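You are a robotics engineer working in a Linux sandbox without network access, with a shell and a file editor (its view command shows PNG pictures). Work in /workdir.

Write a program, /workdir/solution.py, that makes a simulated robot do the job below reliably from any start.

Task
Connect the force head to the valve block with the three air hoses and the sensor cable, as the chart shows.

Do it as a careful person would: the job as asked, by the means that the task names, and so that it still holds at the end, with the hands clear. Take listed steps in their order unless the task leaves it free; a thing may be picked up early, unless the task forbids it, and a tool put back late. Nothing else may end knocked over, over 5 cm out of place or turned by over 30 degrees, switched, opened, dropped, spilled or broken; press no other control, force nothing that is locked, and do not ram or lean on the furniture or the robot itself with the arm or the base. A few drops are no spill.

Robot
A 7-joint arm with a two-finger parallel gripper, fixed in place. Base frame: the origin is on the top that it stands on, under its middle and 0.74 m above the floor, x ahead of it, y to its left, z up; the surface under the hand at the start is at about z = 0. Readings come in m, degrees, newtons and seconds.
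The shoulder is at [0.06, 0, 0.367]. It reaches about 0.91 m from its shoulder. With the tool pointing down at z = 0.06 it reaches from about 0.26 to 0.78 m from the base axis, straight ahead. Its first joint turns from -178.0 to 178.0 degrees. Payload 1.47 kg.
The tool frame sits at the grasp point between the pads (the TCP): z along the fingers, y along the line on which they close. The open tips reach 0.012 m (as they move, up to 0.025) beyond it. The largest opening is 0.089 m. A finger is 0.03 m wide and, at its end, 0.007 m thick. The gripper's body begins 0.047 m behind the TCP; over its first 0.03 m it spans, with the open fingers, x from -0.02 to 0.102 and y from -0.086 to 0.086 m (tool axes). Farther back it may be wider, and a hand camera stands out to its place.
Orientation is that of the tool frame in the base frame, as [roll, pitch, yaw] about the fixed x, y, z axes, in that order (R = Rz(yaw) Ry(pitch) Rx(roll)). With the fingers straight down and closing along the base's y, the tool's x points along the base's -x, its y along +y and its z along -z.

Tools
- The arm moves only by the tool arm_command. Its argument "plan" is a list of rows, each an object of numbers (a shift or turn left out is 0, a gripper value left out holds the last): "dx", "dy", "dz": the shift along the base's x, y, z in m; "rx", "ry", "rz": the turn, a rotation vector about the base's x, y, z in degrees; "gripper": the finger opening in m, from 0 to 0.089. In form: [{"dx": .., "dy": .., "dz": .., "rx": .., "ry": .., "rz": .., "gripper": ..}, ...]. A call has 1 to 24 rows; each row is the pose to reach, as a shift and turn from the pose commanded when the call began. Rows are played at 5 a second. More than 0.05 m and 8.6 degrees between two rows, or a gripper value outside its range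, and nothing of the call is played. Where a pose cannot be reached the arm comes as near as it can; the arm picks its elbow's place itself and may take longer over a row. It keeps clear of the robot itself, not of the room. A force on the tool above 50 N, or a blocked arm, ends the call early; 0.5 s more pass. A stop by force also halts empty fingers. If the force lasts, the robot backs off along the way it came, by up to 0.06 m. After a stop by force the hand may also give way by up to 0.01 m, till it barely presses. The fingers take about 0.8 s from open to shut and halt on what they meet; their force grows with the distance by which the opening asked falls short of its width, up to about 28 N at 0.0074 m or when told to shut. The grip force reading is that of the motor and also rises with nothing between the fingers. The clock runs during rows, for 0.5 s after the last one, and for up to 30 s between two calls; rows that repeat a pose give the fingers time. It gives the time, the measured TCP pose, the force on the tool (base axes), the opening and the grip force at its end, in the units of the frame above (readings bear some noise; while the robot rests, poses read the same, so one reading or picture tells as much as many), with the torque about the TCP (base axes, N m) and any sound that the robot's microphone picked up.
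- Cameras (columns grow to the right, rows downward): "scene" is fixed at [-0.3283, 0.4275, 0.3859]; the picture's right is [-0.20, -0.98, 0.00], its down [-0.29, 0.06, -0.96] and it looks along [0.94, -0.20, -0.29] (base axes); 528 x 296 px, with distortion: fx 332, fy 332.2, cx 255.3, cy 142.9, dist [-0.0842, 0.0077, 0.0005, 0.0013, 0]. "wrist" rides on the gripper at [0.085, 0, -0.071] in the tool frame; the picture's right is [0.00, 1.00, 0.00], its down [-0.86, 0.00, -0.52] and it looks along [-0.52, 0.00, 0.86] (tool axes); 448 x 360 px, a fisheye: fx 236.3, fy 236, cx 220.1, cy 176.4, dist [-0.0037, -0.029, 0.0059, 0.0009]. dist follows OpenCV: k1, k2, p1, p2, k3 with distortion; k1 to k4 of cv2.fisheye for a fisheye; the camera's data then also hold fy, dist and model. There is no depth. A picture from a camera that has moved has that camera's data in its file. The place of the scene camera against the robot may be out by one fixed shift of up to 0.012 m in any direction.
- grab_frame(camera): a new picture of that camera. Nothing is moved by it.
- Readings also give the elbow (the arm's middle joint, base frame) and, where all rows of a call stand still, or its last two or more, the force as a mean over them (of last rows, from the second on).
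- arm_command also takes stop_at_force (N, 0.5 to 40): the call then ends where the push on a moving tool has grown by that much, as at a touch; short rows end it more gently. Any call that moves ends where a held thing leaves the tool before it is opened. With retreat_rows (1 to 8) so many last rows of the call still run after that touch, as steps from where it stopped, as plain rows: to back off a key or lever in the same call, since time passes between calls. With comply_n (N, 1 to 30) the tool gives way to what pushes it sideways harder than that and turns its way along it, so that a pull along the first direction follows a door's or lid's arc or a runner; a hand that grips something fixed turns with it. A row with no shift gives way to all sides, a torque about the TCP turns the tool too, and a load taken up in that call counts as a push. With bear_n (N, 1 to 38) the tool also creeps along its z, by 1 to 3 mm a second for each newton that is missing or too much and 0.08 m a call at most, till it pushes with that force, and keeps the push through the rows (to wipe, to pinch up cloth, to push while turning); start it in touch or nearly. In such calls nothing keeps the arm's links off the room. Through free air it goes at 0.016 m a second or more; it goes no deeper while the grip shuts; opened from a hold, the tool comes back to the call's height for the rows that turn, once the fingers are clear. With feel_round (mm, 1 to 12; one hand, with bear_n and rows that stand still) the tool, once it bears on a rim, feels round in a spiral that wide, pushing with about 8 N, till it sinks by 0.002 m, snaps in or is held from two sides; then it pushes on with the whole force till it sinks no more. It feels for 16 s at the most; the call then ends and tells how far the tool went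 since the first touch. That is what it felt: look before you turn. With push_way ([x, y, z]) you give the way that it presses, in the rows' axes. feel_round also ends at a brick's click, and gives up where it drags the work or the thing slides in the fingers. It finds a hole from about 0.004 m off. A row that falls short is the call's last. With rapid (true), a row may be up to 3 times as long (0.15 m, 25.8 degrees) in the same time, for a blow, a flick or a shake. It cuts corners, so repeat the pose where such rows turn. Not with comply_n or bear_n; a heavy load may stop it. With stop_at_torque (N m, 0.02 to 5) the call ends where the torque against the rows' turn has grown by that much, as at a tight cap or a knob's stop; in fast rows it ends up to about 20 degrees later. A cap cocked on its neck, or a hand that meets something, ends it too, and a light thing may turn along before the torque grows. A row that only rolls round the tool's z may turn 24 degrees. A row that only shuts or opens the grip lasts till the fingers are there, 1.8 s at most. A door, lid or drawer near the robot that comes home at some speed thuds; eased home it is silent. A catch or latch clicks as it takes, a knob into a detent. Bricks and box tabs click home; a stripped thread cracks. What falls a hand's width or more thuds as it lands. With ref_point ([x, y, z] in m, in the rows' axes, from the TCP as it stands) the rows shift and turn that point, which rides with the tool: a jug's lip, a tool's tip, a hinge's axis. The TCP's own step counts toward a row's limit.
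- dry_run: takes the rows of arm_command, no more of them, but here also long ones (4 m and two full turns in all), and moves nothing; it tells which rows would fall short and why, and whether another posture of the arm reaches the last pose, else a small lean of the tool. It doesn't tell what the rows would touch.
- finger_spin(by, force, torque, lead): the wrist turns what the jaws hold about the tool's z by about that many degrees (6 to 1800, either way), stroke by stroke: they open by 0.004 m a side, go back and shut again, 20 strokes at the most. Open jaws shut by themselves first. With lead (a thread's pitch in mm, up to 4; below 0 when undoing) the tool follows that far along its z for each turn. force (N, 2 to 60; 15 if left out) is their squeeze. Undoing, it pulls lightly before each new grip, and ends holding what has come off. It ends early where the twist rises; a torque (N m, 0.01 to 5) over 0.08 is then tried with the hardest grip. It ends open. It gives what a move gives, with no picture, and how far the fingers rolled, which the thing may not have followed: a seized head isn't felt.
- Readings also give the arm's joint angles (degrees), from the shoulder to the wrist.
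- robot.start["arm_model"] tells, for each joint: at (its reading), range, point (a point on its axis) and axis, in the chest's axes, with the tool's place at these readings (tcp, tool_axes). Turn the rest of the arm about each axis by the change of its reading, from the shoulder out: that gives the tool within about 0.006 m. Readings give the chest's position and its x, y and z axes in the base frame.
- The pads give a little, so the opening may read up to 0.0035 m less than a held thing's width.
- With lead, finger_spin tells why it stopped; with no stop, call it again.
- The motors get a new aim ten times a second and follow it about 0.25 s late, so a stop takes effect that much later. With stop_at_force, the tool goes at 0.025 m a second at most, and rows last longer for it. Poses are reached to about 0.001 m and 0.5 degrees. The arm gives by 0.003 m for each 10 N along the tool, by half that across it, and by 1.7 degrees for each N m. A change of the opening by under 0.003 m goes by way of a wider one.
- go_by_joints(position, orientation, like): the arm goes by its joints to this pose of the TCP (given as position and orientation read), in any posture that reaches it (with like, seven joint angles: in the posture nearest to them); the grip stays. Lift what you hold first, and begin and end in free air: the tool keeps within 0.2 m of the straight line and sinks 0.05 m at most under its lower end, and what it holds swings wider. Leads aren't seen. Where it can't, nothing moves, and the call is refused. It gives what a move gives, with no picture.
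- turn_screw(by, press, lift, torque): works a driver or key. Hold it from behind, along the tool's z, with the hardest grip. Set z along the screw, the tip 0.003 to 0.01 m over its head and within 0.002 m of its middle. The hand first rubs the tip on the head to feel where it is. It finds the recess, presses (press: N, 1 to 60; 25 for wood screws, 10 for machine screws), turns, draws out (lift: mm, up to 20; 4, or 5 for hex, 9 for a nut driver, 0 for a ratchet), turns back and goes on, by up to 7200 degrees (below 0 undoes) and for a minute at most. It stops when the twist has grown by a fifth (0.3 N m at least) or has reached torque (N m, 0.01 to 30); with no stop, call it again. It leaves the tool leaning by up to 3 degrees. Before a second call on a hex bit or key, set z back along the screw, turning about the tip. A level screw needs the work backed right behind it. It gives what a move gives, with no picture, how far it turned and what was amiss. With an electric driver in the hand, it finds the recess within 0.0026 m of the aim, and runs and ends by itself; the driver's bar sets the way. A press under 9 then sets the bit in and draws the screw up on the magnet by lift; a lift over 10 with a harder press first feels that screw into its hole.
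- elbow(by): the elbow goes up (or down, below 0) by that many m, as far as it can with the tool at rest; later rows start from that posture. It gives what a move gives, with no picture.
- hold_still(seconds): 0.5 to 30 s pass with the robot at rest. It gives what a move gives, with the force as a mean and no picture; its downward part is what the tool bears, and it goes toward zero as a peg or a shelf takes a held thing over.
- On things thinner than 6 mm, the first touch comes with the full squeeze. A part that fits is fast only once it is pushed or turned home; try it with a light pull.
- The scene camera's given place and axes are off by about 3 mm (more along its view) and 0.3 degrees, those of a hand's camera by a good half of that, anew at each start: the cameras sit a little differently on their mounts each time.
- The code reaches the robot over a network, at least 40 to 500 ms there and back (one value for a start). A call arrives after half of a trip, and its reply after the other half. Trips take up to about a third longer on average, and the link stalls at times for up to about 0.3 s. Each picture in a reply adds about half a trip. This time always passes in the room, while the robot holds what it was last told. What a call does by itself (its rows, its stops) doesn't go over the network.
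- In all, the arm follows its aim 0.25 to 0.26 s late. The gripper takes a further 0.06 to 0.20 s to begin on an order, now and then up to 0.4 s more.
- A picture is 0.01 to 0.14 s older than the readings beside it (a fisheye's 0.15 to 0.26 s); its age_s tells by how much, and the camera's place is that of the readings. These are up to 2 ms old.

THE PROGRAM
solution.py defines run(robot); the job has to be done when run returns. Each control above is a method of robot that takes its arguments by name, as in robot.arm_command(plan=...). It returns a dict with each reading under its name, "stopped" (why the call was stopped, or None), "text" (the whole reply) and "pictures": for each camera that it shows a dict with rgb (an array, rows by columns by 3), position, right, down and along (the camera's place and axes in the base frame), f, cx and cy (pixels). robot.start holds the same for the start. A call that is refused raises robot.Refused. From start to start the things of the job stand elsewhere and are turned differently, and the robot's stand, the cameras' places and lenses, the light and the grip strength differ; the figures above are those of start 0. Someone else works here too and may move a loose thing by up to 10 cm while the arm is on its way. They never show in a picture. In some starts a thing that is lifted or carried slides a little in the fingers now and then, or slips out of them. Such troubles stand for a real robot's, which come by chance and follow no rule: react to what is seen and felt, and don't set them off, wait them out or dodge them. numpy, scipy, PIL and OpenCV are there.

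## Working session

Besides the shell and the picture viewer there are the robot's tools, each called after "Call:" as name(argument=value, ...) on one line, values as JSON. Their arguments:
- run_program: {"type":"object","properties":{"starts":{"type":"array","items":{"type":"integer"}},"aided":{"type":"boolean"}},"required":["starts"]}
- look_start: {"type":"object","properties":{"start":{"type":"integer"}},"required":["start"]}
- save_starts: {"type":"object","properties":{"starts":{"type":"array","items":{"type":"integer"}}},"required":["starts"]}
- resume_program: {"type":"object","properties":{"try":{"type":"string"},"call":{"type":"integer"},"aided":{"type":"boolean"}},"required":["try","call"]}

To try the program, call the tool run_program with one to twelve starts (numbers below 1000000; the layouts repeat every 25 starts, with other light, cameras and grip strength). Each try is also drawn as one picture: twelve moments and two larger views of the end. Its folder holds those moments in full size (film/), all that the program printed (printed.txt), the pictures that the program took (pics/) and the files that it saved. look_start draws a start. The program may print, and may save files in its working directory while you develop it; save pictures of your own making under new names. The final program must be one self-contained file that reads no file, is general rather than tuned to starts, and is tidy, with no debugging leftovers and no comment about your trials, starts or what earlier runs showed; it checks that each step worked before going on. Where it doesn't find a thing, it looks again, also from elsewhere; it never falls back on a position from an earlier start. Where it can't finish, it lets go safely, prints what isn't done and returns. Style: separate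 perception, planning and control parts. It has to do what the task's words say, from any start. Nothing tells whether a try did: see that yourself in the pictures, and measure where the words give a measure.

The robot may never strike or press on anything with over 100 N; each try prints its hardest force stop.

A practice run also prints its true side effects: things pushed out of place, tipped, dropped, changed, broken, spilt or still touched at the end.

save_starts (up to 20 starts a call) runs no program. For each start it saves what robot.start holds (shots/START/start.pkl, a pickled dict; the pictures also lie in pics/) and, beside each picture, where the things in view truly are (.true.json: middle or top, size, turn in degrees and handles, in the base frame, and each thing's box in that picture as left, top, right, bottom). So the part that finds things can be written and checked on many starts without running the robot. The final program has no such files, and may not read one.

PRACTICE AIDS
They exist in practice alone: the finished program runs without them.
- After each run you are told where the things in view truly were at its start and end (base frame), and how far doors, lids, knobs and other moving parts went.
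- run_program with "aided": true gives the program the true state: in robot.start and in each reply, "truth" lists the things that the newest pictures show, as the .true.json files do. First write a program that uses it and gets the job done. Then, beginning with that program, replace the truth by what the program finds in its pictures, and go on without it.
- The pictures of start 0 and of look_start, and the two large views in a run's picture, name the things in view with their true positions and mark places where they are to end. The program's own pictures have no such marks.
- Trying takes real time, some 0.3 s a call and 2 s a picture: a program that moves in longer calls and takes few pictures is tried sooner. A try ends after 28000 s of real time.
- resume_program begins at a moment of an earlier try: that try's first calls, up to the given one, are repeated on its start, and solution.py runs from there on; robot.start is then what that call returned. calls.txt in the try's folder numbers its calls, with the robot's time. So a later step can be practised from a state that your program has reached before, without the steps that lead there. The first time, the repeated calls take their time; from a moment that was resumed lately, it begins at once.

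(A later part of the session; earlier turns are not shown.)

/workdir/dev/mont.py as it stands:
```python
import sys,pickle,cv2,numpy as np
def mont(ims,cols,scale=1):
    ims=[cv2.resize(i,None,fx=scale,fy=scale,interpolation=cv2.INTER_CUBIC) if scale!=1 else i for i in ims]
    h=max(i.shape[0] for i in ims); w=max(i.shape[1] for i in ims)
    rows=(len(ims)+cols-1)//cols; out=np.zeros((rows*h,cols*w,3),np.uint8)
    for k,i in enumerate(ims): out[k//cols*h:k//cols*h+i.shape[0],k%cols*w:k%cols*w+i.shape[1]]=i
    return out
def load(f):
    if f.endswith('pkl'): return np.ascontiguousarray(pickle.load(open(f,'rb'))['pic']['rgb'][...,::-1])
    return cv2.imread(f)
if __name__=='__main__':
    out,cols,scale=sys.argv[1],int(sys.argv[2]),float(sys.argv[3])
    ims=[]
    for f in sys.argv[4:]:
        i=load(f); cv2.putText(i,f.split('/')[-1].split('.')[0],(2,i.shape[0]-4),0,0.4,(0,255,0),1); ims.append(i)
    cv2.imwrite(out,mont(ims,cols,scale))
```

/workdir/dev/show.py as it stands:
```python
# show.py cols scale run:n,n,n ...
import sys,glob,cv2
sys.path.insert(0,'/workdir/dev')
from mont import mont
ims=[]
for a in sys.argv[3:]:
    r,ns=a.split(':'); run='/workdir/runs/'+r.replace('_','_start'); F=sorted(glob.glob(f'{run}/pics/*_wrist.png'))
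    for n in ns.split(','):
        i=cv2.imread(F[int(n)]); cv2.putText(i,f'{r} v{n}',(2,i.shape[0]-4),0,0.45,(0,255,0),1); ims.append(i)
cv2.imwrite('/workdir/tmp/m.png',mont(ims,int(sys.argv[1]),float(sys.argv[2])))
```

```bash
cd /workdir && cat src/40_arm.py src/50_job.py
```

```text
# ============================================================================
# Control
# ============================================================================

# What the opening reads on a plug and on a hose, and forces in newtons.
PLUG_WIDTHS, HOSE_WIDTHS = (0.012, 0.0172), (0.0012, 0.0075)
FEEL_FORCE, PUSH_FORCE, PULL_FORCE = 12, 29, 7


class Trouble(Exception):
    """A step did not work; the hand has to let go and look again."""


class Arm:
    """Moves the tool between poses and keeps track of the pose last commanded.

    `latched` is set by the snap of a plug going home and cleared by the pop of one coming out.
    """

    ROW_SHIFT, ROW_TURN, MOST_ROWS = 0.035, 8.0, 24

    def __init__(self, robot):
        self.robot = robot
        self.reading = robot.start
        self.mount = np.zeros(6)
        self.latched = False
        self.pose = Pose(np.zeros(3), 0.0)
        self.pose = self.measured

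    @property
    def measured(self):
        axes = Rotation.from_euler("xyz", self.reading["orientation"], degrees=True).as_matrix()
        turn = Rotation.from_matrix(axes @ np.diag([-1.0, 1.0, -1.0]))
        heading, roll, pitch = turn.as_euler("ZXY", degrees=True)
        return Pose(np.array(self.reading["position"], float), wrap(heading, self.pose.heading), -pitch, roll)

    @property
    def force(self):
        return np.array(self.reading.get("mean force", self.reading["wrist_force"]), float)

    @property
    def width(self):
        return self.reading["width"]

    def _row(self, pose, opening):
        turn = Rotation.from_matrix(pose.axes @ self.pose.axes.T).as_rotvec(degrees=True)
        row = dict(zip(("dx", "dy", "dz", "rx", "ry", "rz"),
                       map(float, np.r_[pose.position - self.pose.position, turn])))
        if opening is not None:
            row["gripper"] = float(opening)
        return row

    def _steps(self, goals, row_shift):
        steps, last = [], self.pose
        for goal in goals:
            turn = np.linalg.norm([goal.heading - last.heading, goal.tilt - last.tilt,
                                   goal.roll - last.roll])
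            count = int(np.ceil(max(np.linalg.norm(goal.position - last.position) / row_shift,
                                    turn / self.ROW_TURN, 1)))
            steps += [last.toward(goal, k / count) for k in range(1, count + 1)]
            last = goal
        return steps

    def _play(self, steps, opening=None, **options):
        """One call.  Returns whether it ran to its end."""
        corners = np.array([pose.position for pose in (self.pose, *steps)])
        self.reading = self.robot.arm_command(
            plan=[self._row(step, opening) for step in steps], **options)
        text, heard = self.reading["text"], str(self.reading.get("heard"))
        if "snap" in heard or "pop" in heard:
            self.latched = heard.rfind("snap") > heard.rfind("pop")
        stopped = self.reading["stopped"] or ("stop_at_force" in options and "out of reach" in text)
        self.pose = self.measured if stopped or "commanded pose is now the measured" in text else steps[-1]
        if "commanded pose now lies on the row's line" in text:
            path = np.linspace(corners[:-1], corners[1:], 30).reshape(-1, 3)
            self.pose = self.pose.at(path[np.argmin(np.linalg.norm(path - self.pose.position, axis=1))])
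        return not stopped

    def _follow(self, steps, opening=None, **options):
        """As many calls as the steps need, none of which turns by half a turn.  Whether all ran."""
        while steps:
            count = self.MOST_ROWS
            while abs(steps[:count][-1].heading - self.pose.heading) > 170:
                count -= 1
            if not self._play(steps[:count], opening, **options):
                return False
            steps = steps[count:]
        return True

    def move(self, *goals, opening=None, rest=0, row_shift=ROW_SHIFT):
        """Go through free air by way of the goals, then stand still for `rest` rows."""
        if not self._follow(self._steps(goals, row_shift) + [goals[-1]] * rest, opening):
            raise Trouble("a move was stopped: " + str(self.reading["stopped"]))
        reached = self.measured
        miss = np.linalg.norm(reached.position - self.pose.position)
        if miss > 0.012 or (rest > 1 and (miss > 0.0035 or np.abs(reached.axes - self.pose.axes).max() > 0.02)):
            self.pose = reached
        if miss > 0.012:
            raise Trouble("the arm fell short of a pose")

    def creep(self, *goals, force, row_shift=0.005):
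        """Go slowly by way of the goals till the push grows by `force`; True if that ended it."""
        return not self._follow(self._steps(goals, row_shift), stop_at_force=force)

    def grip(self, opening):
        self._play([self.pose] * 3, opening)
        return self.width

    def unfold(self, pose):
        """Go to a pose by the joints, elbow up and with the wrist's range around it."""
        bearing = heading_of(pose.position - SHOULDER)
        posture = [bearing, -10, 0, 115, 0, 70, bearing - pose.heading - 180]
        orientation = Rotation.from_matrix(pose.axes).as_euler("xyz", degrees=True)
        self.reading = self.robot.go_by_joints(position=pose.position.tolist(),
                                               orientation=orientation.tolist(), like=posture)
        self.pose = pose
        if self.reading["stopped"]:
            self.pose = self.measured

    def centre_elbow(self):
        """Undo the elbow's drift to one side, which would shorten the reach toward the base."""
        if abs(self.reading["joint angles"][2]) > 10:
            self.unfold(self.pose)

    def look(self, *route, opening=None):
        """Go by way of the route, come to rest, and take a picture with the hand's camera."""
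        if route:
            self.move(*route, opening=opening, rest=3)
        tool = self.measured
        fingers = [tool.position + part @ tool.axes.T for part in hand_parts(self.width)[:4]]
        return View(self.robot.grab_frame(camera="wrist")["pictures"]["wrist"], self.mount, fingers)


class Job:
    """Surveys the bench, then connects one plug after another."""

    ATTEMPTS, ROUNDS = 8, 3

    def __init__(self, robot):
        self.robot = robot
        self.arm = Arm(robot)
        self.bench = None
        self.ports = []
        self.loose = set()
        self.taken_from = None

    # ---- Survey ------------------------------------------------------------

    def survey(self):
        arm = self.arm
        arm.move(arm.pose.raised_to(PARK.position[2]), arm.pose.at(PARK.position), opening=WIDE_OPEN)
        arm.unfold(PARK)
        self.bench = self._measure_blocks()
        self.ports = ports_of(self.bench, self._read_wiring())

    def _measure_blocks(self):
        for pose in SEARCH_POSES:
            views = [self.arm.look(pose)]
            blocks = find_blocks(views[0])
            if blocks:
                views += [self.arm.look(pose) for pose in calibration_poses(Bench(blocks))]
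                blocks, mount, rings = calibrate(views, blocks)
                if min(rings) >= 8:
                    self.arm.mount = mount
                    return Bench([Block(level(block.centre, SOCKET_HEIGHT), block.inward) for block in blocks])
        raise Trouble("the two blocks were not found")

    def _read_wiring(self):
        for attempt in range(3):
            labels = [read_labels(self.arm.look(label_pose(block, attempt)), block)
                      for block in self.bench.blocks]
            route = chart_route(self.bench, attempt)
            chart = read_chart(self.arm.look(*route))
            self.arm.move(route[0])
            wiring = match_wiring(chart, labels) if chart and all(labels) else None
            if wiring:
                return wiring
        raise Trouble("the chart could not be read")

    # ---- One block ---------------------------------------------------------

    def fill_block(self, side):
        """Look at the table, do one step, and so on till this block's ports are filled."""
        records = {port: Record() for port in self.ports if port.side == side}
        fruitless, laid_ready = 0, None
        while ports := [port for port, record in records.items()
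                        if port not in self.bench.filled and record.attempts < self.ATTEMPTS]:
            step = next_step(self._find_ends(ports, fruitless), records, laid_ready)
            if not step:
                if (fruitless := fruitless + 1) == 3:
                    return
                continue
            LOG('plan', step.port.colour, step.port.side, 'aside' * step.aside, step.grasp, step.rest)
            worked = self._try(step.port, self._relay if step.rest else self._connect, step)
            if step.port in self.loose:
                self.inspect([step.port])
            laid_ready = step.port if worked and step.rest and not step.aside else None
            if worked and step.rest:
                records[step.port].laid.append(step.plug_place)
            elif step.port not in self.bench.filled:
                records[step.port].failed.append(step.grasp)

    def _find_ends(self, ports, attempt):
        """Sightings of these ports' loose ends, from as many views as it takes."""
        sightings = {}
        for count, pose in enumerate(table_poses(self.bench, ports[0].side, attempt)):
            unsure = [port for port in ports if port not in sightings or (count < 2 and not sightings[port].end.plug)]
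            if unsure:
                table = TableMap(self._look_from(pose), self.bench)
                for port in unsure:
                    sighting = sight(port, table)
                    if sighting and (sighting.end.plug or port not in sightings):
                        sightings[port] = sighting
        return list(sightings.values())

    def _look_from(self, pose):
        arm = self.arm
        view = arm.look(arm.pose.raised_to(max(arm.pose.position[2], TRAVEL_HEIGHT)), pose, opening=WIDE_OPEN)
        if pose.position[2] > TRAVEL_HEIGHT:
            arm.centre_elbow()
        return view

    def _try(self, port, action, *arguments):
        """Do something for a port and let go afterward.  Returns whether it worked."""
        try:
            action(*arguments)
            return True
        except (Trouble, self.robot.Refused) as trouble:
            print(f"Trouble with {port}: {trouble}.")
            return False
        finally:
            self.let_go()

    # ---- Taking a lead -----------------------------------------------------

    def _aim_at(self, grasp, port):
        """Look from above a grip till the hand stands right over it.  Returns the grip as seen."""
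        for _ in range(3):
            table = TableMap(self.arm.look(grasp.pose.raised_to(0.15), opening=grasp.opening), self.bench)
            before, grasp = grasp, seen_again(grasp, table, port)
            LOG('seen', grasp, grasp and Crowding(table, port.colour).cost(grasp), self.arm.reading['joint angles'])
            if not grasp:
                raise Trouble("it cannot be taken where it was seen")
            if np.linalg.norm(grasp.place - before.place) < 0.006 and abs(grasp.facing - before.facing) < 12:
                break
        return grasp

    def _come_down(self, grasp):
        """Set the open fingers on the table, astride the lead."""
        arm, landing = self.arm, grasp.landing
        arm.move(landing.raised_to(CARRY_HEIGHT), landing.shifted(0.025 * UP))
        if not arm.creep(landing.shifted(0.005 * UP), force=5):
            arm.creep(landing if grasp.shallow else landing.shifted(-0.004 * UP), force=3, row_shift=0.0015)
        height = arm.measured.position[2]
        LOG('down', (height - landing.position[2]) * 1000, landing.tilt, arm.force)
        if height > landing.position[2] + (0.004 if grasp.on_plug and not grasp.shallow else 0.0025):
            raise Trouble("the fingers came down on something")
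        if not grasp.run_in:
            arm.move(landing.raised_to(height + 0.0007), rest=1)
            return
        for lift in (0.0016, 0.003):
            arm.move(arm.pose.raised_to(height + lift), rest=1)
            if not arm.creep(grasp.pose.raised_to(height + lift), force=8):
                return
        raise Trouble("the fingers caught on something")

    def _close(self, least, most):
        width = self.arm.grip(0.0)
        LOG('grip', self.arm.measured.position, width)
        if not least < width < most:
            raise Trouble("the fingers did not close on it alone")

    def _take_plug(self, grasp, colour):
        """Close the fingers on the right part of the plug between them.  Returns it as held.

        A plug that has been pushed along may be wedged against another, which the fingers then part from it.
        """
        arm, ahead = self.arm, direction(grasp.facing)
        for _ in range(3):
            view, tool = arm.look(arm.pose), arm.measured
            expected = Plug(colour, level(tool.fingertips, PLUG_RADIUS) + GRIP_STATION * ahead, grasp.facing)
            plug = plug_between_fingers(view, expected, on_table=True)
            LOG('astride', (plug.tip - expected.tip) @ ahead * 1000, plug.pitch, plug.score)
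            if plug.score < 0.05:
                plug = expected
            slide = (plug.middle - expected.middle) @ ahead
            if slide < -0.01 and can_take(self.bench, arm.pose, PARTING_OPENING, -0.004):
                arm.grip(PARTING_OPENING)
                arm.grip(grasp.opening)
            if abs(slide) > 0.002 and can_take(self.bench, arm.pose.shifted(slide * ahead), grasp.opening, -0.005):
                arm.creep(arm.pose.shifted(slide * ahead), force=8)
            if abs(slide) < 0.007:
                self._close(*PLUG_WIDTHS)
                held = Plug(colour, np.zeros(3), tool.heading, plug.pitch)
                return replace(held, tip=expected.middle + slide * ahead + BODY_MIDDLE * held.axis).resting()
        raise Trouble("the plug did not come to lie between the fingers")

    def _take(self, step):
        """Take hold of a lead by a step's grip.  Returns the plug as held, if that is what is gripped."""
        grasp = self._aim_at(step.grasp, step.port)
        self._come_down(grasp)
        plug = self._take_plug(grasp, step.port.colour) if grasp.on_plug else self._close(*HOSE_WIDTHS)
        self.taken_from = self.arm.pose
        return plug

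    def _relay(self, step):
        """Take a lead, carry it to its resting place and lay it out, plug first."""
        arm = self.arm
        self._take(step)
        for high in (True, False):
            caught = arm.creep(*relay_route(self.bench, arm.pose, step, high), force=8, row_shift=0.02)
            LOG('carried', high, caught, arm.pose, arm.force, arm.width, is_buried(step.grasp, step.sighting))
            if arm.width < HOSE_WIDTHS[0]:
                raise Trouble("the lead slipped out")
            if not caught:
                return self._set_down(step.rest.pose)
        raise Trouble("the lead caught on something")

    # ---- Plugging in -------------------------------------------------------

    def _connect(self, step):
        """Take a plug, carry it to its port, see and feel how it then sits in the fingers; put it in."""
        arm, port = self.arm, step.port
        plug, tool = self._take(step), arm.measured
        ready = pose_at_port(port, tool, plug, 0.022).shifted(0.05 * UP)
        arm.move(*carry_route(self.bench, arm.pose, ready), row_shift=0.025)
        view = arm.look(ready)
        expected, tool = carried(plug, tool, arm.measured), arm.measured
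        plug = plug_between_fingers(view, expected, on_table=False)
        LOG('held', (plug.tip - expected.tip) * 1000, plug.pitch, plug.heading - expected.heading, plug.score, arm.width, arm.reading['joint angles'])
        if arm.width < PLUG_WIDTHS[0] or plug.score < 0.05:
            raise Trouble("the plug has slipped in the fingers")
        plug = plug_as_felt(plug, expected, view, self._shortfall(plug, tool, port))
        LOG('out', ((plug.tip - tool.fingertips) @ plug.axis - FINGER_HALF_WIDTH) * 1000)
        if not fit_to_insert(plug, tool):
            raise Trouble("the plug sits badly in the fingers")
        if not self._insert(plug, tool, port):
            self.loose.add(port)
        self.bench.filled.add(port)
        self.taken_from = None

    def _shortfall(self, plug, tool, port):
        """Touch the block above the socket with the held plug.  Returns how much later than expected it touched."""
        arm, inward = self.arm, direction(port.inward)
        start = pose_at_port(port, tool, plug, 0.008).shifted(0.017 * UP)
        if arm.creep(start, force=10) or not arm.creep(start.shifted(0.0235 * inward), force=4, row_shift=0.001):
            raise Trouble("the plug has slipped in the fingers")
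        touch = carried(plug, tool, arm.measured).tip
        LOG('short', (touch - port.mouth) @ inward * 1000, arm.force @ inward, arm.width)
        arm.move(arm.pose.shifted(-0.007 * inward))
        return (touch - port.mouth) @ inward

    def _insert(self, plug, tool, port):
        """Feel for the socket with the plug, held as by `tool`, and push it in.  Returns whether it latched."""
        arm, inward = self.arm, direction(port.inward)

        def depth():
            return (carried(plug, tool, arm.measured).tip - port.mouth) @ inward
        for offset in search_offsets(port):
            start = pose_at_port(port, tool, plug, 0.007).shifted(offset)
            if arm.creep(start, start, force=15):
                break
            arm.latched = False
            self._push(inward, FEEL_FORCE)
            if 0.0012 < depth() < 0.0045:
                # The nose has stuck in the socket's mouth, which has drawn it toward the middle.
                arm.move(arm.measured)
                self._push(inward, FEEL_FORCE)
            LOG('felt', depth() * 1000, (carried(plug, tool, arm.measured).tip - port.mouth) * 1000)
            if depth() > 0.0045:
                self._push(inward, PUSH_FORCE)
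                LOG('pushed', depth(), arm.latched, (carried(plug, tool, arm.measured).tip - port.mouth) * 1000, arm.pose.tilt)
            if arm.latched and self._bears_a_pull(inward):
                return True
            if depth() > 0.007:
                if self._is_in_socket(port):
                    return False
                break
        raise Trouble("the plug did not go into its socket")

    def _push(self, way, force):
        """Push till the force is reached, and ease off."""
        if not self.arm.creep(self.arm.pose.shifted(0.055 * way), force=force, row_shift=0.0023):
            self.arm.move(self.arm.measured)

    def _bears_a_pull(self, inward):
        """Try a plug with a light pull, unless the hand pulls on it already."""
        arm = self.arm
        return (arm.force @ inward > 2.0
                or arm.creep(arm.pose.shifted(-0.018 * inward), force=PULL_FORCE, row_shift=0.001)) and arm.latched

    def _is_in_socket(self, port):
        """Whether the socket keeps the held plug from going sideways, as its rim would not."""
        arm = self.arm
        held = arm.creep(arm.pose.shifted(0.006 * direction(port.inward + 90)), force=5, row_shift=0.0008)
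        LOG('note', 'in socket', held, arm.force)
        return held

    def _reseat(self, port, proud, station):
        """Take hold of a plug that is in its socket but not home, and push it on."""
        arm, pose = self.arm, pose_round_plug(port, proud, station)
        arm.move(pose.raised_to(TRAVEL_HEIGHT), pose.raised_to(CARRY_HEIGHT), opening=PLUG_OPENING, rest=2)
        if arm.creep(pose, force=6):
            raise Trouble("the fingers came down on something")
        if arm.grip(0.0) < HOSE_WIDTHS[0]:
            raise Trouble("the fingers closed on nothing")
        arm.latched = False
        self._push(direction(port.inward), PUSH_FORCE)
        LOG('note', 'reseat', proud, station, arm.width, arm.latched)
        if arm.latched:
            self.loose.discard(port)

    # ---- Letting go --------------------------------------------------------

    def _set_down(self, pose):
        self.arm.creep(pose.shifted(0.004 * UP), force=4)
        self.taken_from = None

    def let_go(self):
        """Put back what the hand still holds, open it and lift it clear."""
        arm, origin = self.arm, self.taken_from
        if origin and arm.width > 0.001:
            clear = out_front(self.bench, arm.pose)
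            if not arm.creep(clear, *carry_route(self.bench, clear, origin), origin.raised_to(CARRY_HEIGHT),
                             force=10, row_shift=0.02):
                self._set_down(origin)
        self.taken_from = None
        if arm.pose.position[2] < 0.14:
            arm.grip(min(max(arm.width, PLUG_OPENING), WIDE_OPEN))
            try:
                arm.move(arm.pose.raised_to(0.16), row_shift=0.02)
            except Trouble:
                arm.creep(arm.pose.raised_to(0.16).shifted(0.03 * self.bench.outward), force=15)

    # ---- The whole job -----------------------------------------------------

    def _stand_offs(self, ports):
        """How far these ports' plugs stand proud; those that no view shows there are left out."""
        found = {}
        for side, block in zip((-1, 1), self.bench.blocks):
            for pose in inspection_poses(block):
                if unseen := [port for port in ports if port.side == side and port not in found]:
                    view = self._look_from(pose)
                    found.update({port: proud for port in unseen if (proud := stand_off(view, port)) is not None})
        return found

    def inspect(self, ports):
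        """Look at these ports: push home the plugs that are loose or stand proud, and forget those that are gone.

        A plug that stays silent under all the pushes is taken to be home if it looks so.
        """
        for station in (GRIP_STATION, BOOT_STATION, BOOT_STATION, None):
            found = self._stand_offs(ports)
            self.bench.filled -= set(ports) - set(found)
            self.loose &= self.bench.filled if station else self.bench.filled - set(ports)
            self.loose |= {port for port in found if found[port] > 0.0016}
            ports = [port for port in found if port in self.loose]
            for port in ports if station else []:
                self._try(port, self._reseat, port, found[port], station)

    def undone(self):
        return [port for port in self.ports if port not in self.bench.filled or port in self.loose]

    def connect_all(self):
        """All near ends go in first, so that no lead can be pushed off the table afterward."""
        stages = (lambda: self.fill_block(-1), lambda: self.fill_block(1), lambda: self.inspect(list(self.bench.filled)))
        overview = table_poses(self.bench, 0)[1]
        for _ in range(self.ROUNDS):
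            for stage in stages:
                try:
                    stage()
                except (Trouble, self.robot.Refused) as trouble:
                    print(f"Trouble on the way: {trouble}.")
                    self.let_go()
                    self.arm.unfold(overview)
            if not self.undone():
                break
        self.arm.move(self.arm.pose.raised_to(TRAVEL_HEIGHT), overview)


def run(robot):
    job = Job(robot)
    try:
        job.survey()
        job.connect_all()
    except (Trouble, robot.Refused) as trouble:
        print("Stopped:", trouble)
        job.let_go()
    if not job.ports:
        print("Not done: no lead is connected.")
    elif job.undone():
        print("Not done:", "; ".join(map(str, job.undone())))
    else:
        print("Done: all four leads are connected as the chart shows.")
```

```bash
cd /workdir && grep -n "v2[0-9] \|v3[0-9] " runs/044_start706/log.txt | grep option | cut -c1-260; python dev/show.py 3 1.0 044_706:20,22,25,29,31,32,33,35,36
```

```text
38:t165 v20    option blue 1.66 0.0000 [1.50] Plug([0.21 0.27 0.0075] h-176.4 s0.57) G(0.217 0.268 t0 h-176 st0.035 f-176 r0) None
39:t165 v20    option black 0.91 0.58 [0.14] Plug([0.31 0.20 0.0075] h-171.3 s0.65) G(0.499 0.227 t0 h-175 st0.213 f-175 r0) G(0.476 0.212 t0 h-190 st0.213 f-190 r0)
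45:t211 v22    option blue 2.26 0.0000 [2.10] Plug([0.21 0.27 0.0075] h-176.5 s0.57) G(0.217 0.268 t0 h-177 st0.035 f-177 r0) None
46:t211 v22    option black 0.63 0.80 [0.14] Plug([0.44 0.32 0.0075] h48.8 s0.62) G(0.434 0.308 t0 h-309 st0.035 f-311 r0)shallow G(0.494 0.203 t0 h-204 st0.035 f-206 r0)
53:t256 v25    option blue 0.16 0.0000 [0.0000] Plug([0.21 0.27 0.0075] h-176.5 s0.56) G(0.217 0.268 t0 h-176 st0.035 f-176 r0) None
54:t256 v25    option black 0.97 0.82 [0.45] Plug([0.42 0.24 0.0075] h101.1 s0.63) G(0.420 0.230 t0 h-259 st0.035 f-259 r20) None
65:t298 v29    option black 1.04 0.84 [] Plug([0.42 0.24 0.0075] h101.4 s0.62) G(0.420 0.230 t0 h-259 st0.035 f-259 r10) None
73:t336 v33    option black 1.30 0.80 [] Plug([0.42 0.24 0.0075] h101.6 s0.65) G(0.419 0.229 t0 h-258 st0.035 f-258 r0)shallow G(0.734 0.203 t0 h-198 st0.035 f-198 r0)
```

View /workdir/tmp/m.png

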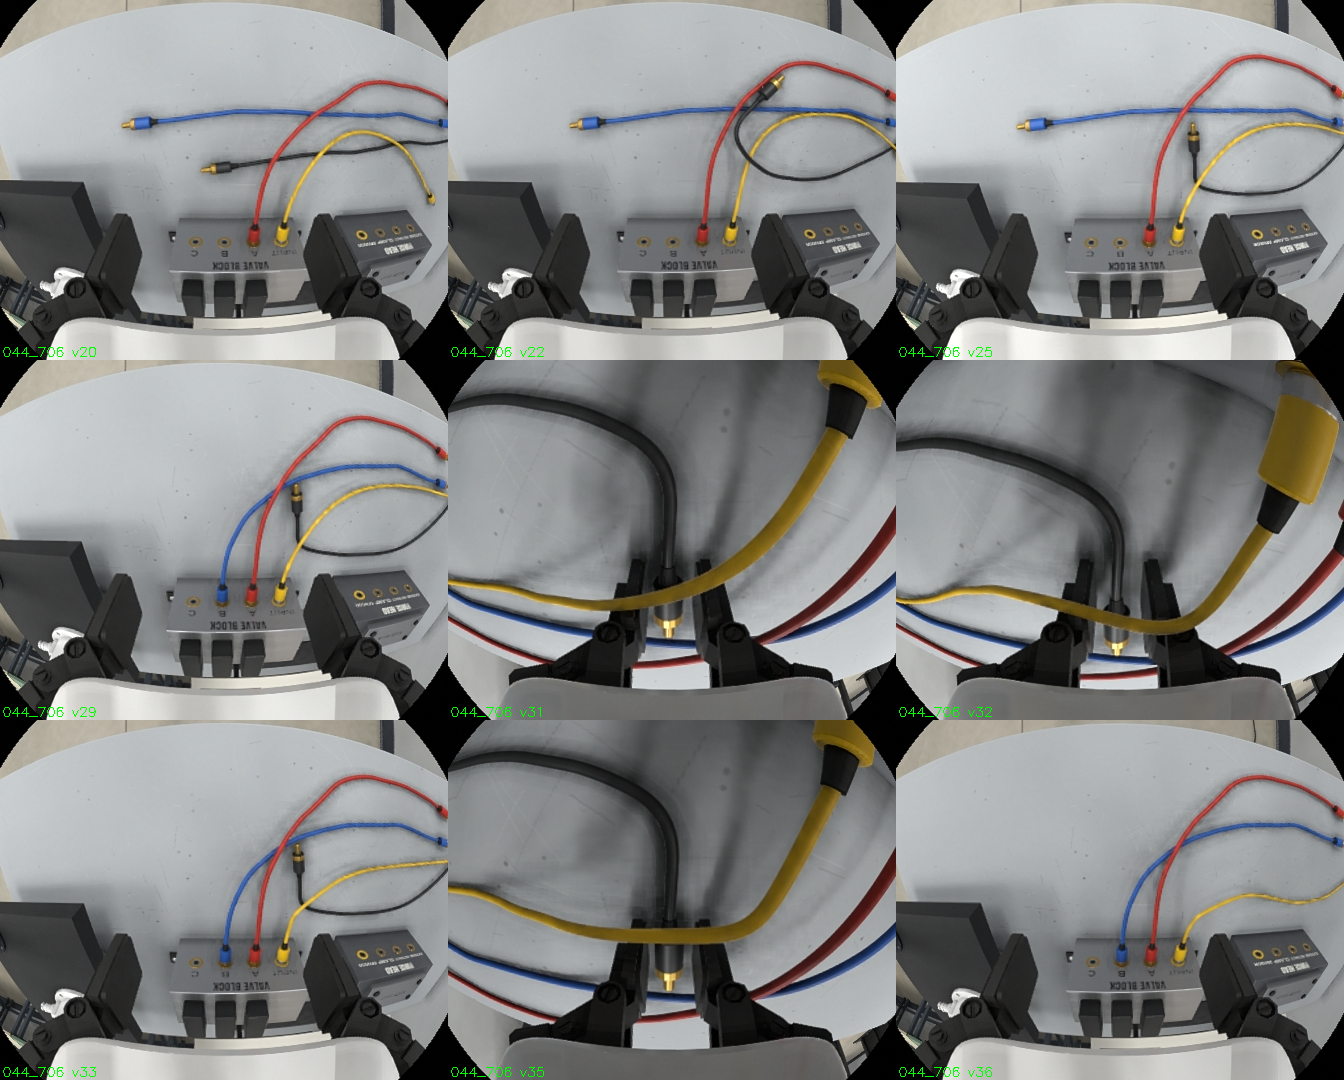

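```bash
cd /workdir && cat src/10_geometry.py src/23_leads.py
```

```text
# ============================================================================
# Geometry
# ============================================================================

def direction(heading):
    """The level unit vector with this heading, or one for each of an array of headings."""
    angle = np.radians(heading)
    return np.stack([np.cos(angle), np.sin(angle), np.zeros_like(angle)], axis=-1)


def heading_of(vector):
    return float(np.degrees(np.arctan2(vector[1], vector[0])))


def wrap(angle, about=0.0):
    """The same angle, within half a turn of `about`."""
    return (angle - about + 180.0) % 360.0 - 180.0 + about


def level(point, z=0.0):
    return np.asarray(point) * [1.0, 1.0, 0.0] + z * UP


def turned(vectors, angles):
    """Level vectors, turned about the vertical."""
    return vectors[..., :1] * direction(angles) + vectors[..., 1:2] * direction(angles + 90)


def plane_grid(corner, across, down, columns, rows):
    """A rows x columns array of points, one step `across` per column and `down` per row."""
    i, j = np.meshgrid(np.arange(columns), np.arange(rows))
    return corner + i[..., None] * np.asarray(across) + j[..., None] * np.asarray(down)


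def filled(corners, count):
    """`count` points on each line between two corners of a solid."""
    first, second = np.triu_indices(len(corners), 1)
    return np.linspace(corners[first], corners[second], count).reshape(-1, 3)


@dataclass
class Pose:
    """A pose of the tool.

    The hand's camera looks toward `heading`.  `tilt` leans the fingers from straight
    down toward the heading and `roll` leans them toward the left of it.  Headings are
    not wrapped, so they also tell which way round the wrist turns.
    """
    position: np.ndarray
    heading: float
    tilt: float = 0.0
    roll: float = 0.0

    @property
    def axes(self):
        turn = Rotation.from_euler("ZXY", [self.heading, self.roll, -self.tilt], degrees=True)
        return turn.as_matrix() @ np.diag([-1.0, 1.0, -1.0])

    @property
    def fingertips(self):
        return self.position + FINGER_REACH * self.axes[:, 2]

    def at(self, position):
        return Pose(np.asarray(position, float), self.heading, self.tilt, self.roll)

    def shifted(self, shift):
        return self.at(self.position + shift)

    def raised_to(self, z):
        return self.at(level(self.position, z))

    def toward(self, other, share):
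        def mix(a, b):
            return a + (b - a) * share
        return Pose(mix(self.position, other.position), mix(self.heading, other.heading),
                    mix(self.tilt, other.tilt), mix(self.roll, other.roll))


@dataclass
class Plug:
    """A plug whose nose points toward `heading`, and upward by `pitch`."""
    colour: str
    tip: np.ndarray
    heading: float
    pitch: float = 0.0
    score: float = 0.0

    @property
    def axis(self):
        pitch = np.radians(self.pitch)
        return np.cos(pitch) * direction(self.heading) + np.sin(pitch) * UP

    def point(self, behind_tip):
        return self.tip - behind_tip * self.axis

    @property
    def middle(self):
        return self.point(BODY_MIDDLE)

    def resting(self):
        """The same plug, raised or lowered till it touches the table."""
        lowest = min(self.point(station)[2] - radius * np.cos(np.radians(self.pitch)) for station, radius in
                     ((0.0, NOSE_RADIUS), (NOSE_END, PLUG_RADIUS), (BODY_END, PLUG_RADIUS)))
        return replace(self, tip=self.tip - lowest * UP)

    def covers(self, points, margin):
        """Which points of the table lie under the plug, or within `margin` of it."""
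        behind = (self.tip - points) @ direction(self.heading)
        radius = np.where(behind < NOSE_END, NOSE_RADIUS, PLUG_RADIUS)
        return ((np.abs((points - self.tip) @ direction(self.heading + 90)) < radius + margin)
                & (np.abs(behind - BOOT_END / 2) < BOOT_END / 2 + margin))


def hand_parts(opening):
    """The hand as convex clouds of points in the tool's frame: four finger parts, body, camera."""
    def slab(*levels):
        return np.array([(x, y, z) for xs, ys, z in levels for x in xs for y in ys])
    parts = []
    for side in (-1, 1):
        def across(thickness):
            return side * opening / 2, side * (opening / 2 + thickness)
        narrow, wide = (-FINGER_HALF_WIDTH, FINGER_HALF_WIDTH), (-0.024, 0.024)
        parts += [slab((narrow, across(FINGER_THICKNESS), FINGER_REACH), (narrow, across(0.016), 0.0),
                       (narrow, across(0.016), -0.015)),
                  slab((narrow, across(0.016), -0.015), (narrow, across(0.041), -0.028),
                       (wide, across(0.053), -0.04), (wide, across(0.053), -0.065))]
    body, camera = ((-0.03, 0.03), (-0.066, 0.066)), ((0.0, 0.102), (-0.02, 0.02))
    return parts + [slab((*body, -0.06), (*body, -0.14)), slab((*camera, -0.047), (*camera, -0.1))]


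@functools.lru_cache
def hand_points(opening):
    return np.unique(np.vstack([filled(part, 5) for part in hand_parts(opening)]).round(5), axis=0)


@dataclass
class Box:
    """An upright box: a footprint turned by `heading`, from height `low` to `high`.

    The hand keeps `berth` away from it.
    """
    centre: np.ndarray
    heading: float
    half_size: tuple
    low: float
    high: float
    berth: float = 0.005

    def reaching_down(self):
        return replace(self, low=0.0)

    def corners(self):
        along, across = direction(self.heading), direction(self.heading + 90)
        return np.array([level(self.centre, z) + a * self.half_size[0] * along
                         + b * self.half_size[1] * across
                         for z in (self.low, self.high)
                         for a, b in ((-1, -1), (1, -1), (1, 1), (-1, 1))])

    def distance(self, points):
        """Distance of each point from the box; negative inside."""
        offset = points - self.centre
        beyond = np.stack([np.abs(offset @ direction(self.heading)) - self.half_size[0],
                           np.abs(offset @ direction(self.heading + 90)) - self.half_size[1],
                           np.maximum(self.low - points[..., 2], points[..., 2] - self.high)], -1)
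        return np.linalg.norm(np.maximum(beyond, 0), axis=-1) + np.minimum(beyond.max(-1), 0)


ROBOT_PLATE = Box(np.array([-0.01, 0.04, 0.0]), 0.0, (0.146, 0.176), 0.068, 0.10, 0.025)
ROBOT_FOOT = Box(np.array([0.0, 0.04, 0.0]), 0.0, (0.11, 0.11), 0.0, 0.07)


@dataclass
class Block:
    """A block with a row of four sockets; `inward` is the heading of a plug going in."""
    centre: np.ndarray
    inward: float

    @property
    def outward(self):
        return -direction(self.inward)

    @property
    def right(self):
        """To the right, for someone who faces the sockets."""
        return direction(self.inward - 90)

    def socket(self, index):
        return self.centre + (index - 1.5) * SOCKET_PITCH * self.right

    def boxes(self):
        """The body, and the fittings on top of it, which stand back from the face."""
        middle = level(self.centre) - self.outward * BLOCK_DEPTH / 2
        return [Box(middle, self.inward, (BLOCK_DEPTH / 2, BLOCK_HALF_LENGTH), 0.0, BLOCK_HEIGHT),
                Box(middle - self.outward * 0.008, self.inward,
                    (BLOCK_DEPTH / 2 - 0.008, BLOCK_HALF_LENGTH), 0.0, BLOCK_HEIGHT + 0.032)]


@dataclass(eq=False)
class Port:
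    """A socket and the lead it is to take; `side` is -1 on the near block and 1 on the far one."""
    colour: str
    side: int
    mouth: np.ndarray
    inward: float

    def point(self, in_front):
        return self.mouth - in_front * direction(self.inward)

    @property
    def hose_start(self):
        """Where the hose leaves a plug that is home."""
        return self.point(BOOT_END - NOSE_END)

    def __str__(self):
        return f"the {self.colour} lead's plug on the {'near' if self.side < 0 else 'far'} block"


class Bench:
    """The two blocks, their filled ports, and axes that run along them (u) and out from their faces (n)."""

    def __init__(self, blocks, filled=()):
        self.blocks, self.filled = blocks, set(filled)
        self.origin = level(np.mean([block.centre for block in blocks], axis=0))
        self.inward = float(np.mean([block.inward for block in blocks]))
        self.along = direction(self.inward + 90)
        self.outward = -direction(self.inward)

    @property
    def obstacles(self):
        plugs = [Box(port.point(0.02), port.inward, (0.022, 0.009), port.mouth[2] - 0.009, port.mouth[2] + 0.009)
                 for port in self.filled]
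        return [box for block in self.blocks for box in block.boxes()] + plugs + [ROBOT_PLATE, ROBOT_FOOT]

    def anchor(self, port):
        """The other port of this port's lead, if that one is filled."""
        return next((other for other in self.filled if other.colour == port.colour), None)

    def hose_height(self, colour, places):
        """How high a lead would be at these places, as it sinks from its sockets to the table."""
        heights = [np.interp(np.linalg.norm(level(places - port.mouth), axis=-1), (0.07, 0.22), (port.mouth[2], 0))
                   for port in self.filled if port.colour == colour]
        lowest = SOCKET_HEIGHT / 2 if len(heights) == 2 else PLUG_RADIUS
        return np.max([np.full(places.shape[:-1], lowest), *heights], axis=0)

    def point(self, u, n, z=0.0):
        return self.origin + u * self.along + n * self.outward + z * UP

    def u(self, points):
        return (points - self.origin) @ self.along

    def n(self, points):
        return (points - self.origin) @ self.outward



# ---- Plugs and hoses -------------------------------------------------------

def materials(rgb):
    """How well each pixel fits each lead's colour, brass and steel, from 0 to 1."""
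    fits = {colour: 1.15 * colour_strength(rgb, colour) for colour in ("red", "blue", "yellow")}
    fits["black"] = (0.74 - rgb.max(-1) - 2.0 * np.maximum(np.ptp(rgb, axis=-1) - 0.08, 0)) / 0.42
    fits["brass"] = 1.5 * fits["yellow"]
    fits["steel"] = 0.55 * (1 - fits["yellow"])
    return {name: np.clip(fit, 0, 1).astype(np.float32) for name, fit in fits.items()}


class PlugFit:
    """Matches the shape of a plug to the pixels of a view around a first guess."""

    def __init__(self, view, fits, usable, guess, reach):
        self.view = view
        middle = guess.point(BOOT_END / 2)
        self.pixel_size = np.linalg.norm(middle - view.origin) / view.focal[0]
        rows, columns = np.nonzero(usable)
        pixels = np.column_stack([columns, rows])
        near = np.linalg.norm(pixels - view.project(middle), axis=1) < reach / self.pixel_size
        self.rays = view.rays(pixels[near])
        metal = "steel" if guess.colour == "yellow" else "brass"
        self.parts = [(0.0, NOSE_END, NOSE_RADIUS), (NOSE_END, COLLAR_END, PLUG_RADIUS),
                      (COLLAR_END, BODY_END, PLUG_RADIUS), (BODY_END, BOOT_END, BOOT_RADIUS),
                      (BOOT_END, BOOT_END + 0.008, HOSE_RADIUS)]
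        self.fits = np.array([fits[name][rows[near], columns[near]]
                              for name in (metal, metal, guess.colour, "black", guess.colour)])

    def cover(self, plug):
        """How much of each pixel shows each of the plug's parts."""
        back, eye = -plug.axis, self.view.origin - plug.tip
        slope = self.rays @ back
        sine = np.sqrt(np.maximum(1 - slope ** 2, 1e-6))
        miss = np.abs(self.rays @ np.cross(back, eye)) / sine
        station = (eye @ back - slope * (self.rays @ eye)) / sine ** 2
        covers, free = np.zeros(self.fits.shape), 1.0
        for k in np.argsort([abs(start + end - 2 * eye @ back) for start, end, _ in self.parts]):
            start, end, radius = self.parts[k]
            bulge = np.sqrt(np.maximum(radius ** 2 - miss ** 2, 0)) * np.abs(slope)
            margins = np.array([radius - miss, np.minimum(station - start, end - station) * sine + bulge])
            covers[k] = np.minimum(np.clip(0.5 + margins / (1.5 * self.pixel_size), 0, 1).prod(0), free)
            free = free - covers[k]
        return covers

    def score(self, plug):
        """About 1 where all of a plug's outline matches, and below 0 where none does."""
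        return np.sum(self.cover(plug) * (2 * self.fits - 1)) * self.pixel_size ** 2 / PLUG_AREA

    def shares(self, plug):
        """How well the pixels of the plug's metal, body and boot match, each from 0 to 1."""
        cover = self.cover(plug)
        return [np.sum(cover[k] * self.fits[k]) / (np.sum(cover[k]) + 3.0) for k in (slice(2), 2, 3)]

    def best(self, plug_of, steps, spreads=np.inf):
        """The best match among plug_of(values), starting from values of zero."""
        def cost(values):
            return 0.01 * np.sum((values / spreads) ** 2) - self.score(plug_of(values))
        simplex = np.vstack([np.zeros(len(steps)), np.diag(steps)])
        values = optimize.minimize(cost, simplex[0], method="Nelder-Mead", options={
            "initial_simplex": simplex, "xatol": np.inf, "fatol": 2e-4}).x
        plug = plug_of(values)
        plug.score = self.score(plug)
        return plug


@dataclass
class End:
    """A loose end of a lead: its plug, if seen, and its hose from there on as points.

    The first point lies `station` behind the plug's tip.
    """
    plug: Plug
    hose: np.ndarray
    station: float = BOOT_END

    @property
    def heading(self):
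        return self.plug.heading if self.plug else heading_of(self.hose[0] - self.hose[3])

    @property
    def middle(self):
        """Where the plug is, or else where it should be."""
        return self.plug.middle if self.plug else self.hose[0] + (self.station - BODY_MIDDLE) * direction(self.heading)

    @property
    def course(self):
        """Points all along the lead; what is not seen of it is taken to run straight on."""
        unseen = max(HOSE_LENGTH - TableMap.STEP * (len(self.hose) - 1), 0) + BOOT_END
        onward = direction(heading_of(self.hose[-1] - self.hose[-12:][0]))
        return np.vstack([self.middle, self.hose, self.hose[-1] + unseen * onward])


class TableMap:
    """What one view shows of the table in front of the blocks, mapped from above."""

    CELL, STEP = 0.0015, 0.008

    def __init__(self, view, bench):
        self.view, self.bench = view, bench
        self.usable = view.clear_of([box.corners() for box in bench.obstacles] + view.fingers)
        self.fits = materials(view.rgb / self._light()[..., None])
        self.corner = bench.point(-0.48, TABLE_EDGE + 0.025, PLUG_RADIUS)
        self.grid = plane_grid(self.corner, self.CELL * bench.along, -self.CELL * bench.outward, 660, 285)
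        self.seen = view.sample(self.usable.astype(np.float32), self.grid) > 0.99
        self.heights = {colour: bench.hose_height(colour, self.grid) for colour in COLOURS}
        self.maps = {colour: view.sample(self.fits[colour] * self.usable, level(self.grid, height[..., None]))
                     for colour, height in self.heights.items()}
        self.ends = {}
        for colour in COLOURS:
            self.ends[colour] = self._find_ends(colour)

    def _light(self):
        """The brightness of the bare table at each pixel, shadows included."""
        size = 2 * round(0.018 * self.view.focal[0] / self.view.origin[2]) + 1
        bright = cv2.GaussianBlur(self.view.rgb.min(-1), (0, 0), 1.0)
        closed = cv2.morphologyEx(bright, cv2.MORPH_CLOSE, np.ones((size, size), np.uint8))
        return np.clip(cv2.blur(closed, (size // 2, size // 2)), 0.45, 1.3)

    def _blurred(self, image, blur):
        return cv2.GaussianBlur(image.astype(np.float32), (0, 0), blur / self.CELL)

    def _peaks(self, image, least, count):
        """The places of a map's highest peaks."""
        for _ in range(count):
            peak = np.unravel_index(np.argmax(image), image.shape)
            if image[peak] < least:
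                return
            yield self.grid[peak]
            image = image * (np.linalg.norm(self.grid - self.grid[peak], axis=-1) > 0.022)

    def read(self, image, points):
        """Values of a map where the camera sees these points."""
        eye = self.view.origin
        offset = eye + (points - eye) * (eye[2] - PLUG_RADIUS) / (eye[2] - points[..., 2:]) - self.corner
        cells = np.stack([-offset @ self.bench.outward, offset @ self.bench.along]) / self.CELL
        return ndimage.map_coordinates(image, cells, order=1, output=np.float32)

    def _others(self, colour, above=0.0):
        return np.any([(self.maps[other] > 0.5) & (self.heights[other] > above)
                       for other in COLOURS if other != colour], axis=0)

    def clutter(self, colour, above=0.0, blur=0.0005):
        """A map of the leads other than this one, as far as they stand `above` the table."""
        taken = self._others(colour, above)
        for end in self.ends[colour]:
            taken &= ~end.plug.covers(self.grid, 0.004)
        for other in set(COLOURS) - {colour} if above < 2 * PLUG_RADIUS else ():
            for end in self.ends[other]:
                taken |= end.plug.covers(self.grid, 0.001)
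        return self._blurred(taken, blur)

    def lies_on(self, upper, lower, hose):
        """Whether the lead coloured `upper` hides a part of this stretch of the `lower` one's hose."""
        points = np.linspace(hose[:-1], hose[1:], 4, endpoint=False)
        return np.sum((self.read(self.maps[upper], points) > 0.6) & (self.read(self.maps[lower], points) < 0.3)) > 1

    def trace(self, colour, places, headings, length):
        """Follow a hose by a beam search from the best of these starts; its points and score."""
        hose, covered = self.maps[colour], (self._others(colour) | ~self.seen).astype(np.float32)
        turns = np.array([-14.0, -7.0, -3.0, 0.0, 3.0, 7.0, 14.0])
        paths, headings = level(places, HOSE_RADIUS)[:, None], np.asarray(headings, float)
        scores, best = np.zeros(len(paths)), (paths[0], 0.0)
        for _ in range(round(length / self.STEP)):
            parents = np.repeat(np.arange(len(paths)), len(turns))
            headings = (headings[:, None] + turns).ravel()
            step, aside = self.STEP * direction(headings), 0.011 * direction(headings + 90)
            places = paths[parents, -1] + step
            between = places - step / 2
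            gains = ((self.read(hose, places) + self.read(hose, between)) / 2 - 0.2
                     - (self.read(hose, between + aside) + self.read(hose, between - aside)) / 2)
            gains = np.where(self.read(covered, between) > 0.5, np.maximum(gains, -0.08), gains)
            scores = (scores[:, None] - 0.0008 * turns ** 2).ravel() + gains
            order = np.argsort(-scores)
            cells = np.column_stack([places[order, :2] / 0.002, headings[order] / 8]).round()
            keep = order[np.sort(np.unique(cells, axis=0, return_index=True)[1])[:150]]
            paths = np.concatenate([paths[parents[keep]], places[keep, None]], axis=1)
            headings, scores = headings[keep], scores[keep]
            if scores[0] > best[1]:
                best = (paths[0], scores[0])
            elif scores[0] < best[1] - 1.2:
                break
        return best

    def find_hose(self, colour):
        """The longest stretch of this colour's hose, as points; None if there is none."""
        ridges = self._blurred(self.maps[colour], 0.002) - self._blurred(self.maps[colour], 0.007)
        around, found = np.arange(0, 360, 10), [(None, 3.0)]
        deeper_than_shadow = 0.62 if colour == "black" else 0.4
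        for seed in self._peaks(ridges, 0.1, 8):
            half, _ = self.trace(colour, np.tile(seed, (len(around), 1)), around, HOSE_LENGTH)
            if len(half) > 2:
                hose, score = self.trace(colour, half[-1:], [heading_of(half[-3] - half[-1])], HOSE_LENGTH)
                if np.median(self.read(self.maps[colour], hose)) > deeper_than_shadow:
                    found.append((hose, score))
        return max(found, key=lambda trace: trace[1])[0]

    def end_from(self, anchor):
        """The loose end of a lead as far as its hose can be followed from its filled port; or None."""
        hose, _ = self.trace(anchor.colour, anchor.hose_start[None], [anchor.inward + 180], HOSE_LENGTH)
        return End(None, hose[::-1], BOOT_END + HOSE_LENGTH - self.STEP * (len(hose) - 1)) if len(hose) > 15 else None

    def hose_near(self, colour, place, heading):
        """The place and heading of the hose that runs near `place`; None if there is none."""
        for reach, turns in ((0.02, (-20, 0, 20)), (0.055, (-35, -15, 0, 15, 35))):
            starts = [(place - 3 * self.STEP * direction(heading + turn) + aside * direction(heading + 90), heading + turn)
                      for aside in np.arange(-reach, reach, 0.001) for turn in turns]
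            points, score = self.trace(colour, *map(np.array, zip(*starts)), 6 * self.STEP)
            if len(points) >= 6 and score > 1.0:
                return points[2:5].mean(0), wrap(heading_of(points[5] - points[1]), heading)
        return None

    def _find_ends(self, colour):
        """The ends of this lead whose plugs are seen lying on the table, the best match first."""
        blobs = self._blurred(self.maps[colour], 0.005)
        if colour == "black":
            blobs *= self._blurred(self.maps["yellow"], 0.01) > 0.004
        ends = []
        found = filter(None, (self._end_at(colour, peak) for peak in self._peaks(blobs, 0.45, 8)))
        for end in sorted(found, key=lambda end: -end.plug.score):
            if all(np.linalg.norm(end.plug.middle - other.plug.middle) > 0.013 for other in ends):
                ends.append(end)
        return ends[:2 - sum(port.colour == colour for port in self.bench.filled)]

    def _end_at(self, colour, middle):
        """The plug whose body lies near `middle`, with its hose; None if it is no plug."""
        def lying(place, heading):
            return Plug(colour, place + BODY_MIDDLE * direction(heading), wrap(heading))
        around = np.arange(0, 360, 6)
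        tail, _ = self.trace(colour, middle + 0.022 * direction(around), around, 0.07)
        if len(tail) < 3:
            return None
        ahead = heading_of(middle - tail[1])
        fit = PlugFit(self.view, self.fits, self.usable, lying(middle, ahead), 0.05)
        guess = max((lying(middle + shift * direction(ahead), ahead + turn)
                     for turn in (-24, -12, 0, 12, 24) for shift in (-0.003, 0, 0.004)), key=fit.score)
        plug = fit.best(lambda v: lying(guess.middle + [v[0], v[1], 0], guess.heading + v[2]),
                        (0.002, 0.002, 8.0), np.array([0.01, 0.01, 15.0]))
        metal, body, _ = fit.shares(plug)
        if plug.score < 0.0 or body < 0.55 or (colour == "black" and metal < 0.25):
            return None
        hose, _ = self.trace(colour, plug.point(BOOT_END)[None], [plug.heading + 180], HOSE_LENGTH)
        return End(plug, hose) if len(hose) > 3 and not self._is_mirage(plug) else None

    def _is_mirage(self, plug):
        """Whether a match is only a hose that passes another lead: it runs on, or a plug lies there already."""
        _, onward = self.trace(plug.colour, plug.tip[None], [plug.heading], 0.06)
        return onward > 1.5 or any(end.plug.score > 0.2 and end.plug.covers(plug.point(NOSE_END), 0.0)
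                                   for ends in self.ends.values() for end in ends)


class CloseFit(PlugFit):
    """The match of a plug between the fingers.

    How much of a brass nose shows tells how the plug is tipped, so brass counts for more.
    Black counts for less, since the fingers' shadow is as dark.
    """

    def __init__(self, view, guess):
        super().__init__(view, materials(view.rgb), view.clear_of(view.fingers), guess, 0.05)

    def score(self, plug):
        if plug.colour == "yellow":
            return super().score(plug)
        cover = self.cover(plug)
        brass = cover[0] + cover[1]
        gain = (6 * np.sum(brass * (2 * self.fits[0] - 1.1 * brass))
                + (0.5 if plug.colour == "black" else 1.0) * np.sum(cover[2:] * (2 * self.fits[2:] - 1)))
        return gain * self.pixel_size ** 2 / PLUG_AREA


def plug_between_fingers(view, expected, on_table):
    """The plug between the fingers, which may have slid and tipped from where it is expected.

    One view does not tell how far off it is: it is taken to touch the table if it lies
    there, and otherwise to have slid across the line of sight.
    """
    fit, aside = CloseFit(view, expected), direction(expected.heading + 90)
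    way = np.cross(aside, UP if on_table else view.origin - expected.middle)
    way /= np.linalg.norm(way)
    shifts = list(itertools.product(np.linspace(-0.018, 0.018, 19), (-0.004, 0.0, 0.004) if on_table else (0.0,)))
    spreads = np.array([0.01, 0.003, 6.0] if on_table else [0.01, 0.001, 1.5])

    def moved(pitch, slide, sideways, turn=0.0):
        plug = Plug(expected.colour, np.zeros(3), expected.heading + turn, pitch)
        plug.tip = expected.middle + slide * way + sideways * aside + BODY_MIDDLE * plug.axis
        return plug.resting() if on_table else plug

    def fitted(pitch):
        start = max(shifts, key=lambda shift: fit.score(moved(pitch, *shift)) - 2 * abs(shift[0]))
        return fit.best(lambda v: moved(pitch, *(v[:2] + start), v[2]), (0.001, 0.001, 2.0), spreads)
    doubt = 0.05 if on_table else 0.08
    return max(map(fitted, (-30, -24, -17, -10, 0, 12)),
               key=lambda plug: plug.score - doubt * min(abs(plug.pitch - expected.pitch) / 10, 1))


def plug_as_felt(seen, expected, view, shortfall):
    """The plug seen in this view, given that a touch found its tip `shortfall` farther back.

    That also tells how much of a slide across the line of sight was really one along the plug.
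    """
    sight = seen.tip - view.origin
    rise = np.clip(-shortfall * sight[2] / np.linalg.norm(level(sight)), *sorted((0, (expected.middle - seen.middle)[2])))
    return replace(seen, tip=seen.tip - shortfall * direction(seen.heading) + rise * UP)


def stand_off(view, port):
    """How far the plug in this port stands proud of it; None if the view does not show it there."""
    def standing(out, aside=0.0):
        return Plug(port.colour, port.point(out - NOSE_END) + aside * direction(port.inward + 90), port.inward)
    fit = PlugFit(view, materials(view.rgb), view.clear_of(view.fingers), standing(0.004), 0.045)
    fit.fits[0] = 0.5
    plug = fit.best(lambda v: standing(*v), (0.002, 0.001), np.array([0.004, 0.002]))
    offset = plug.tip - standing(0.0).tip
    out, aside = -offset @ direction(port.inward), offset @ direction(port.inward + 90)
    LOG('sits', port.colour, port.side, plug.score, out * 1000, aside * 1000, fit.shares(plug))
    return out if plug.score > 0.3 and out < NOSE_END and abs(aside) < 0.005 else None
```

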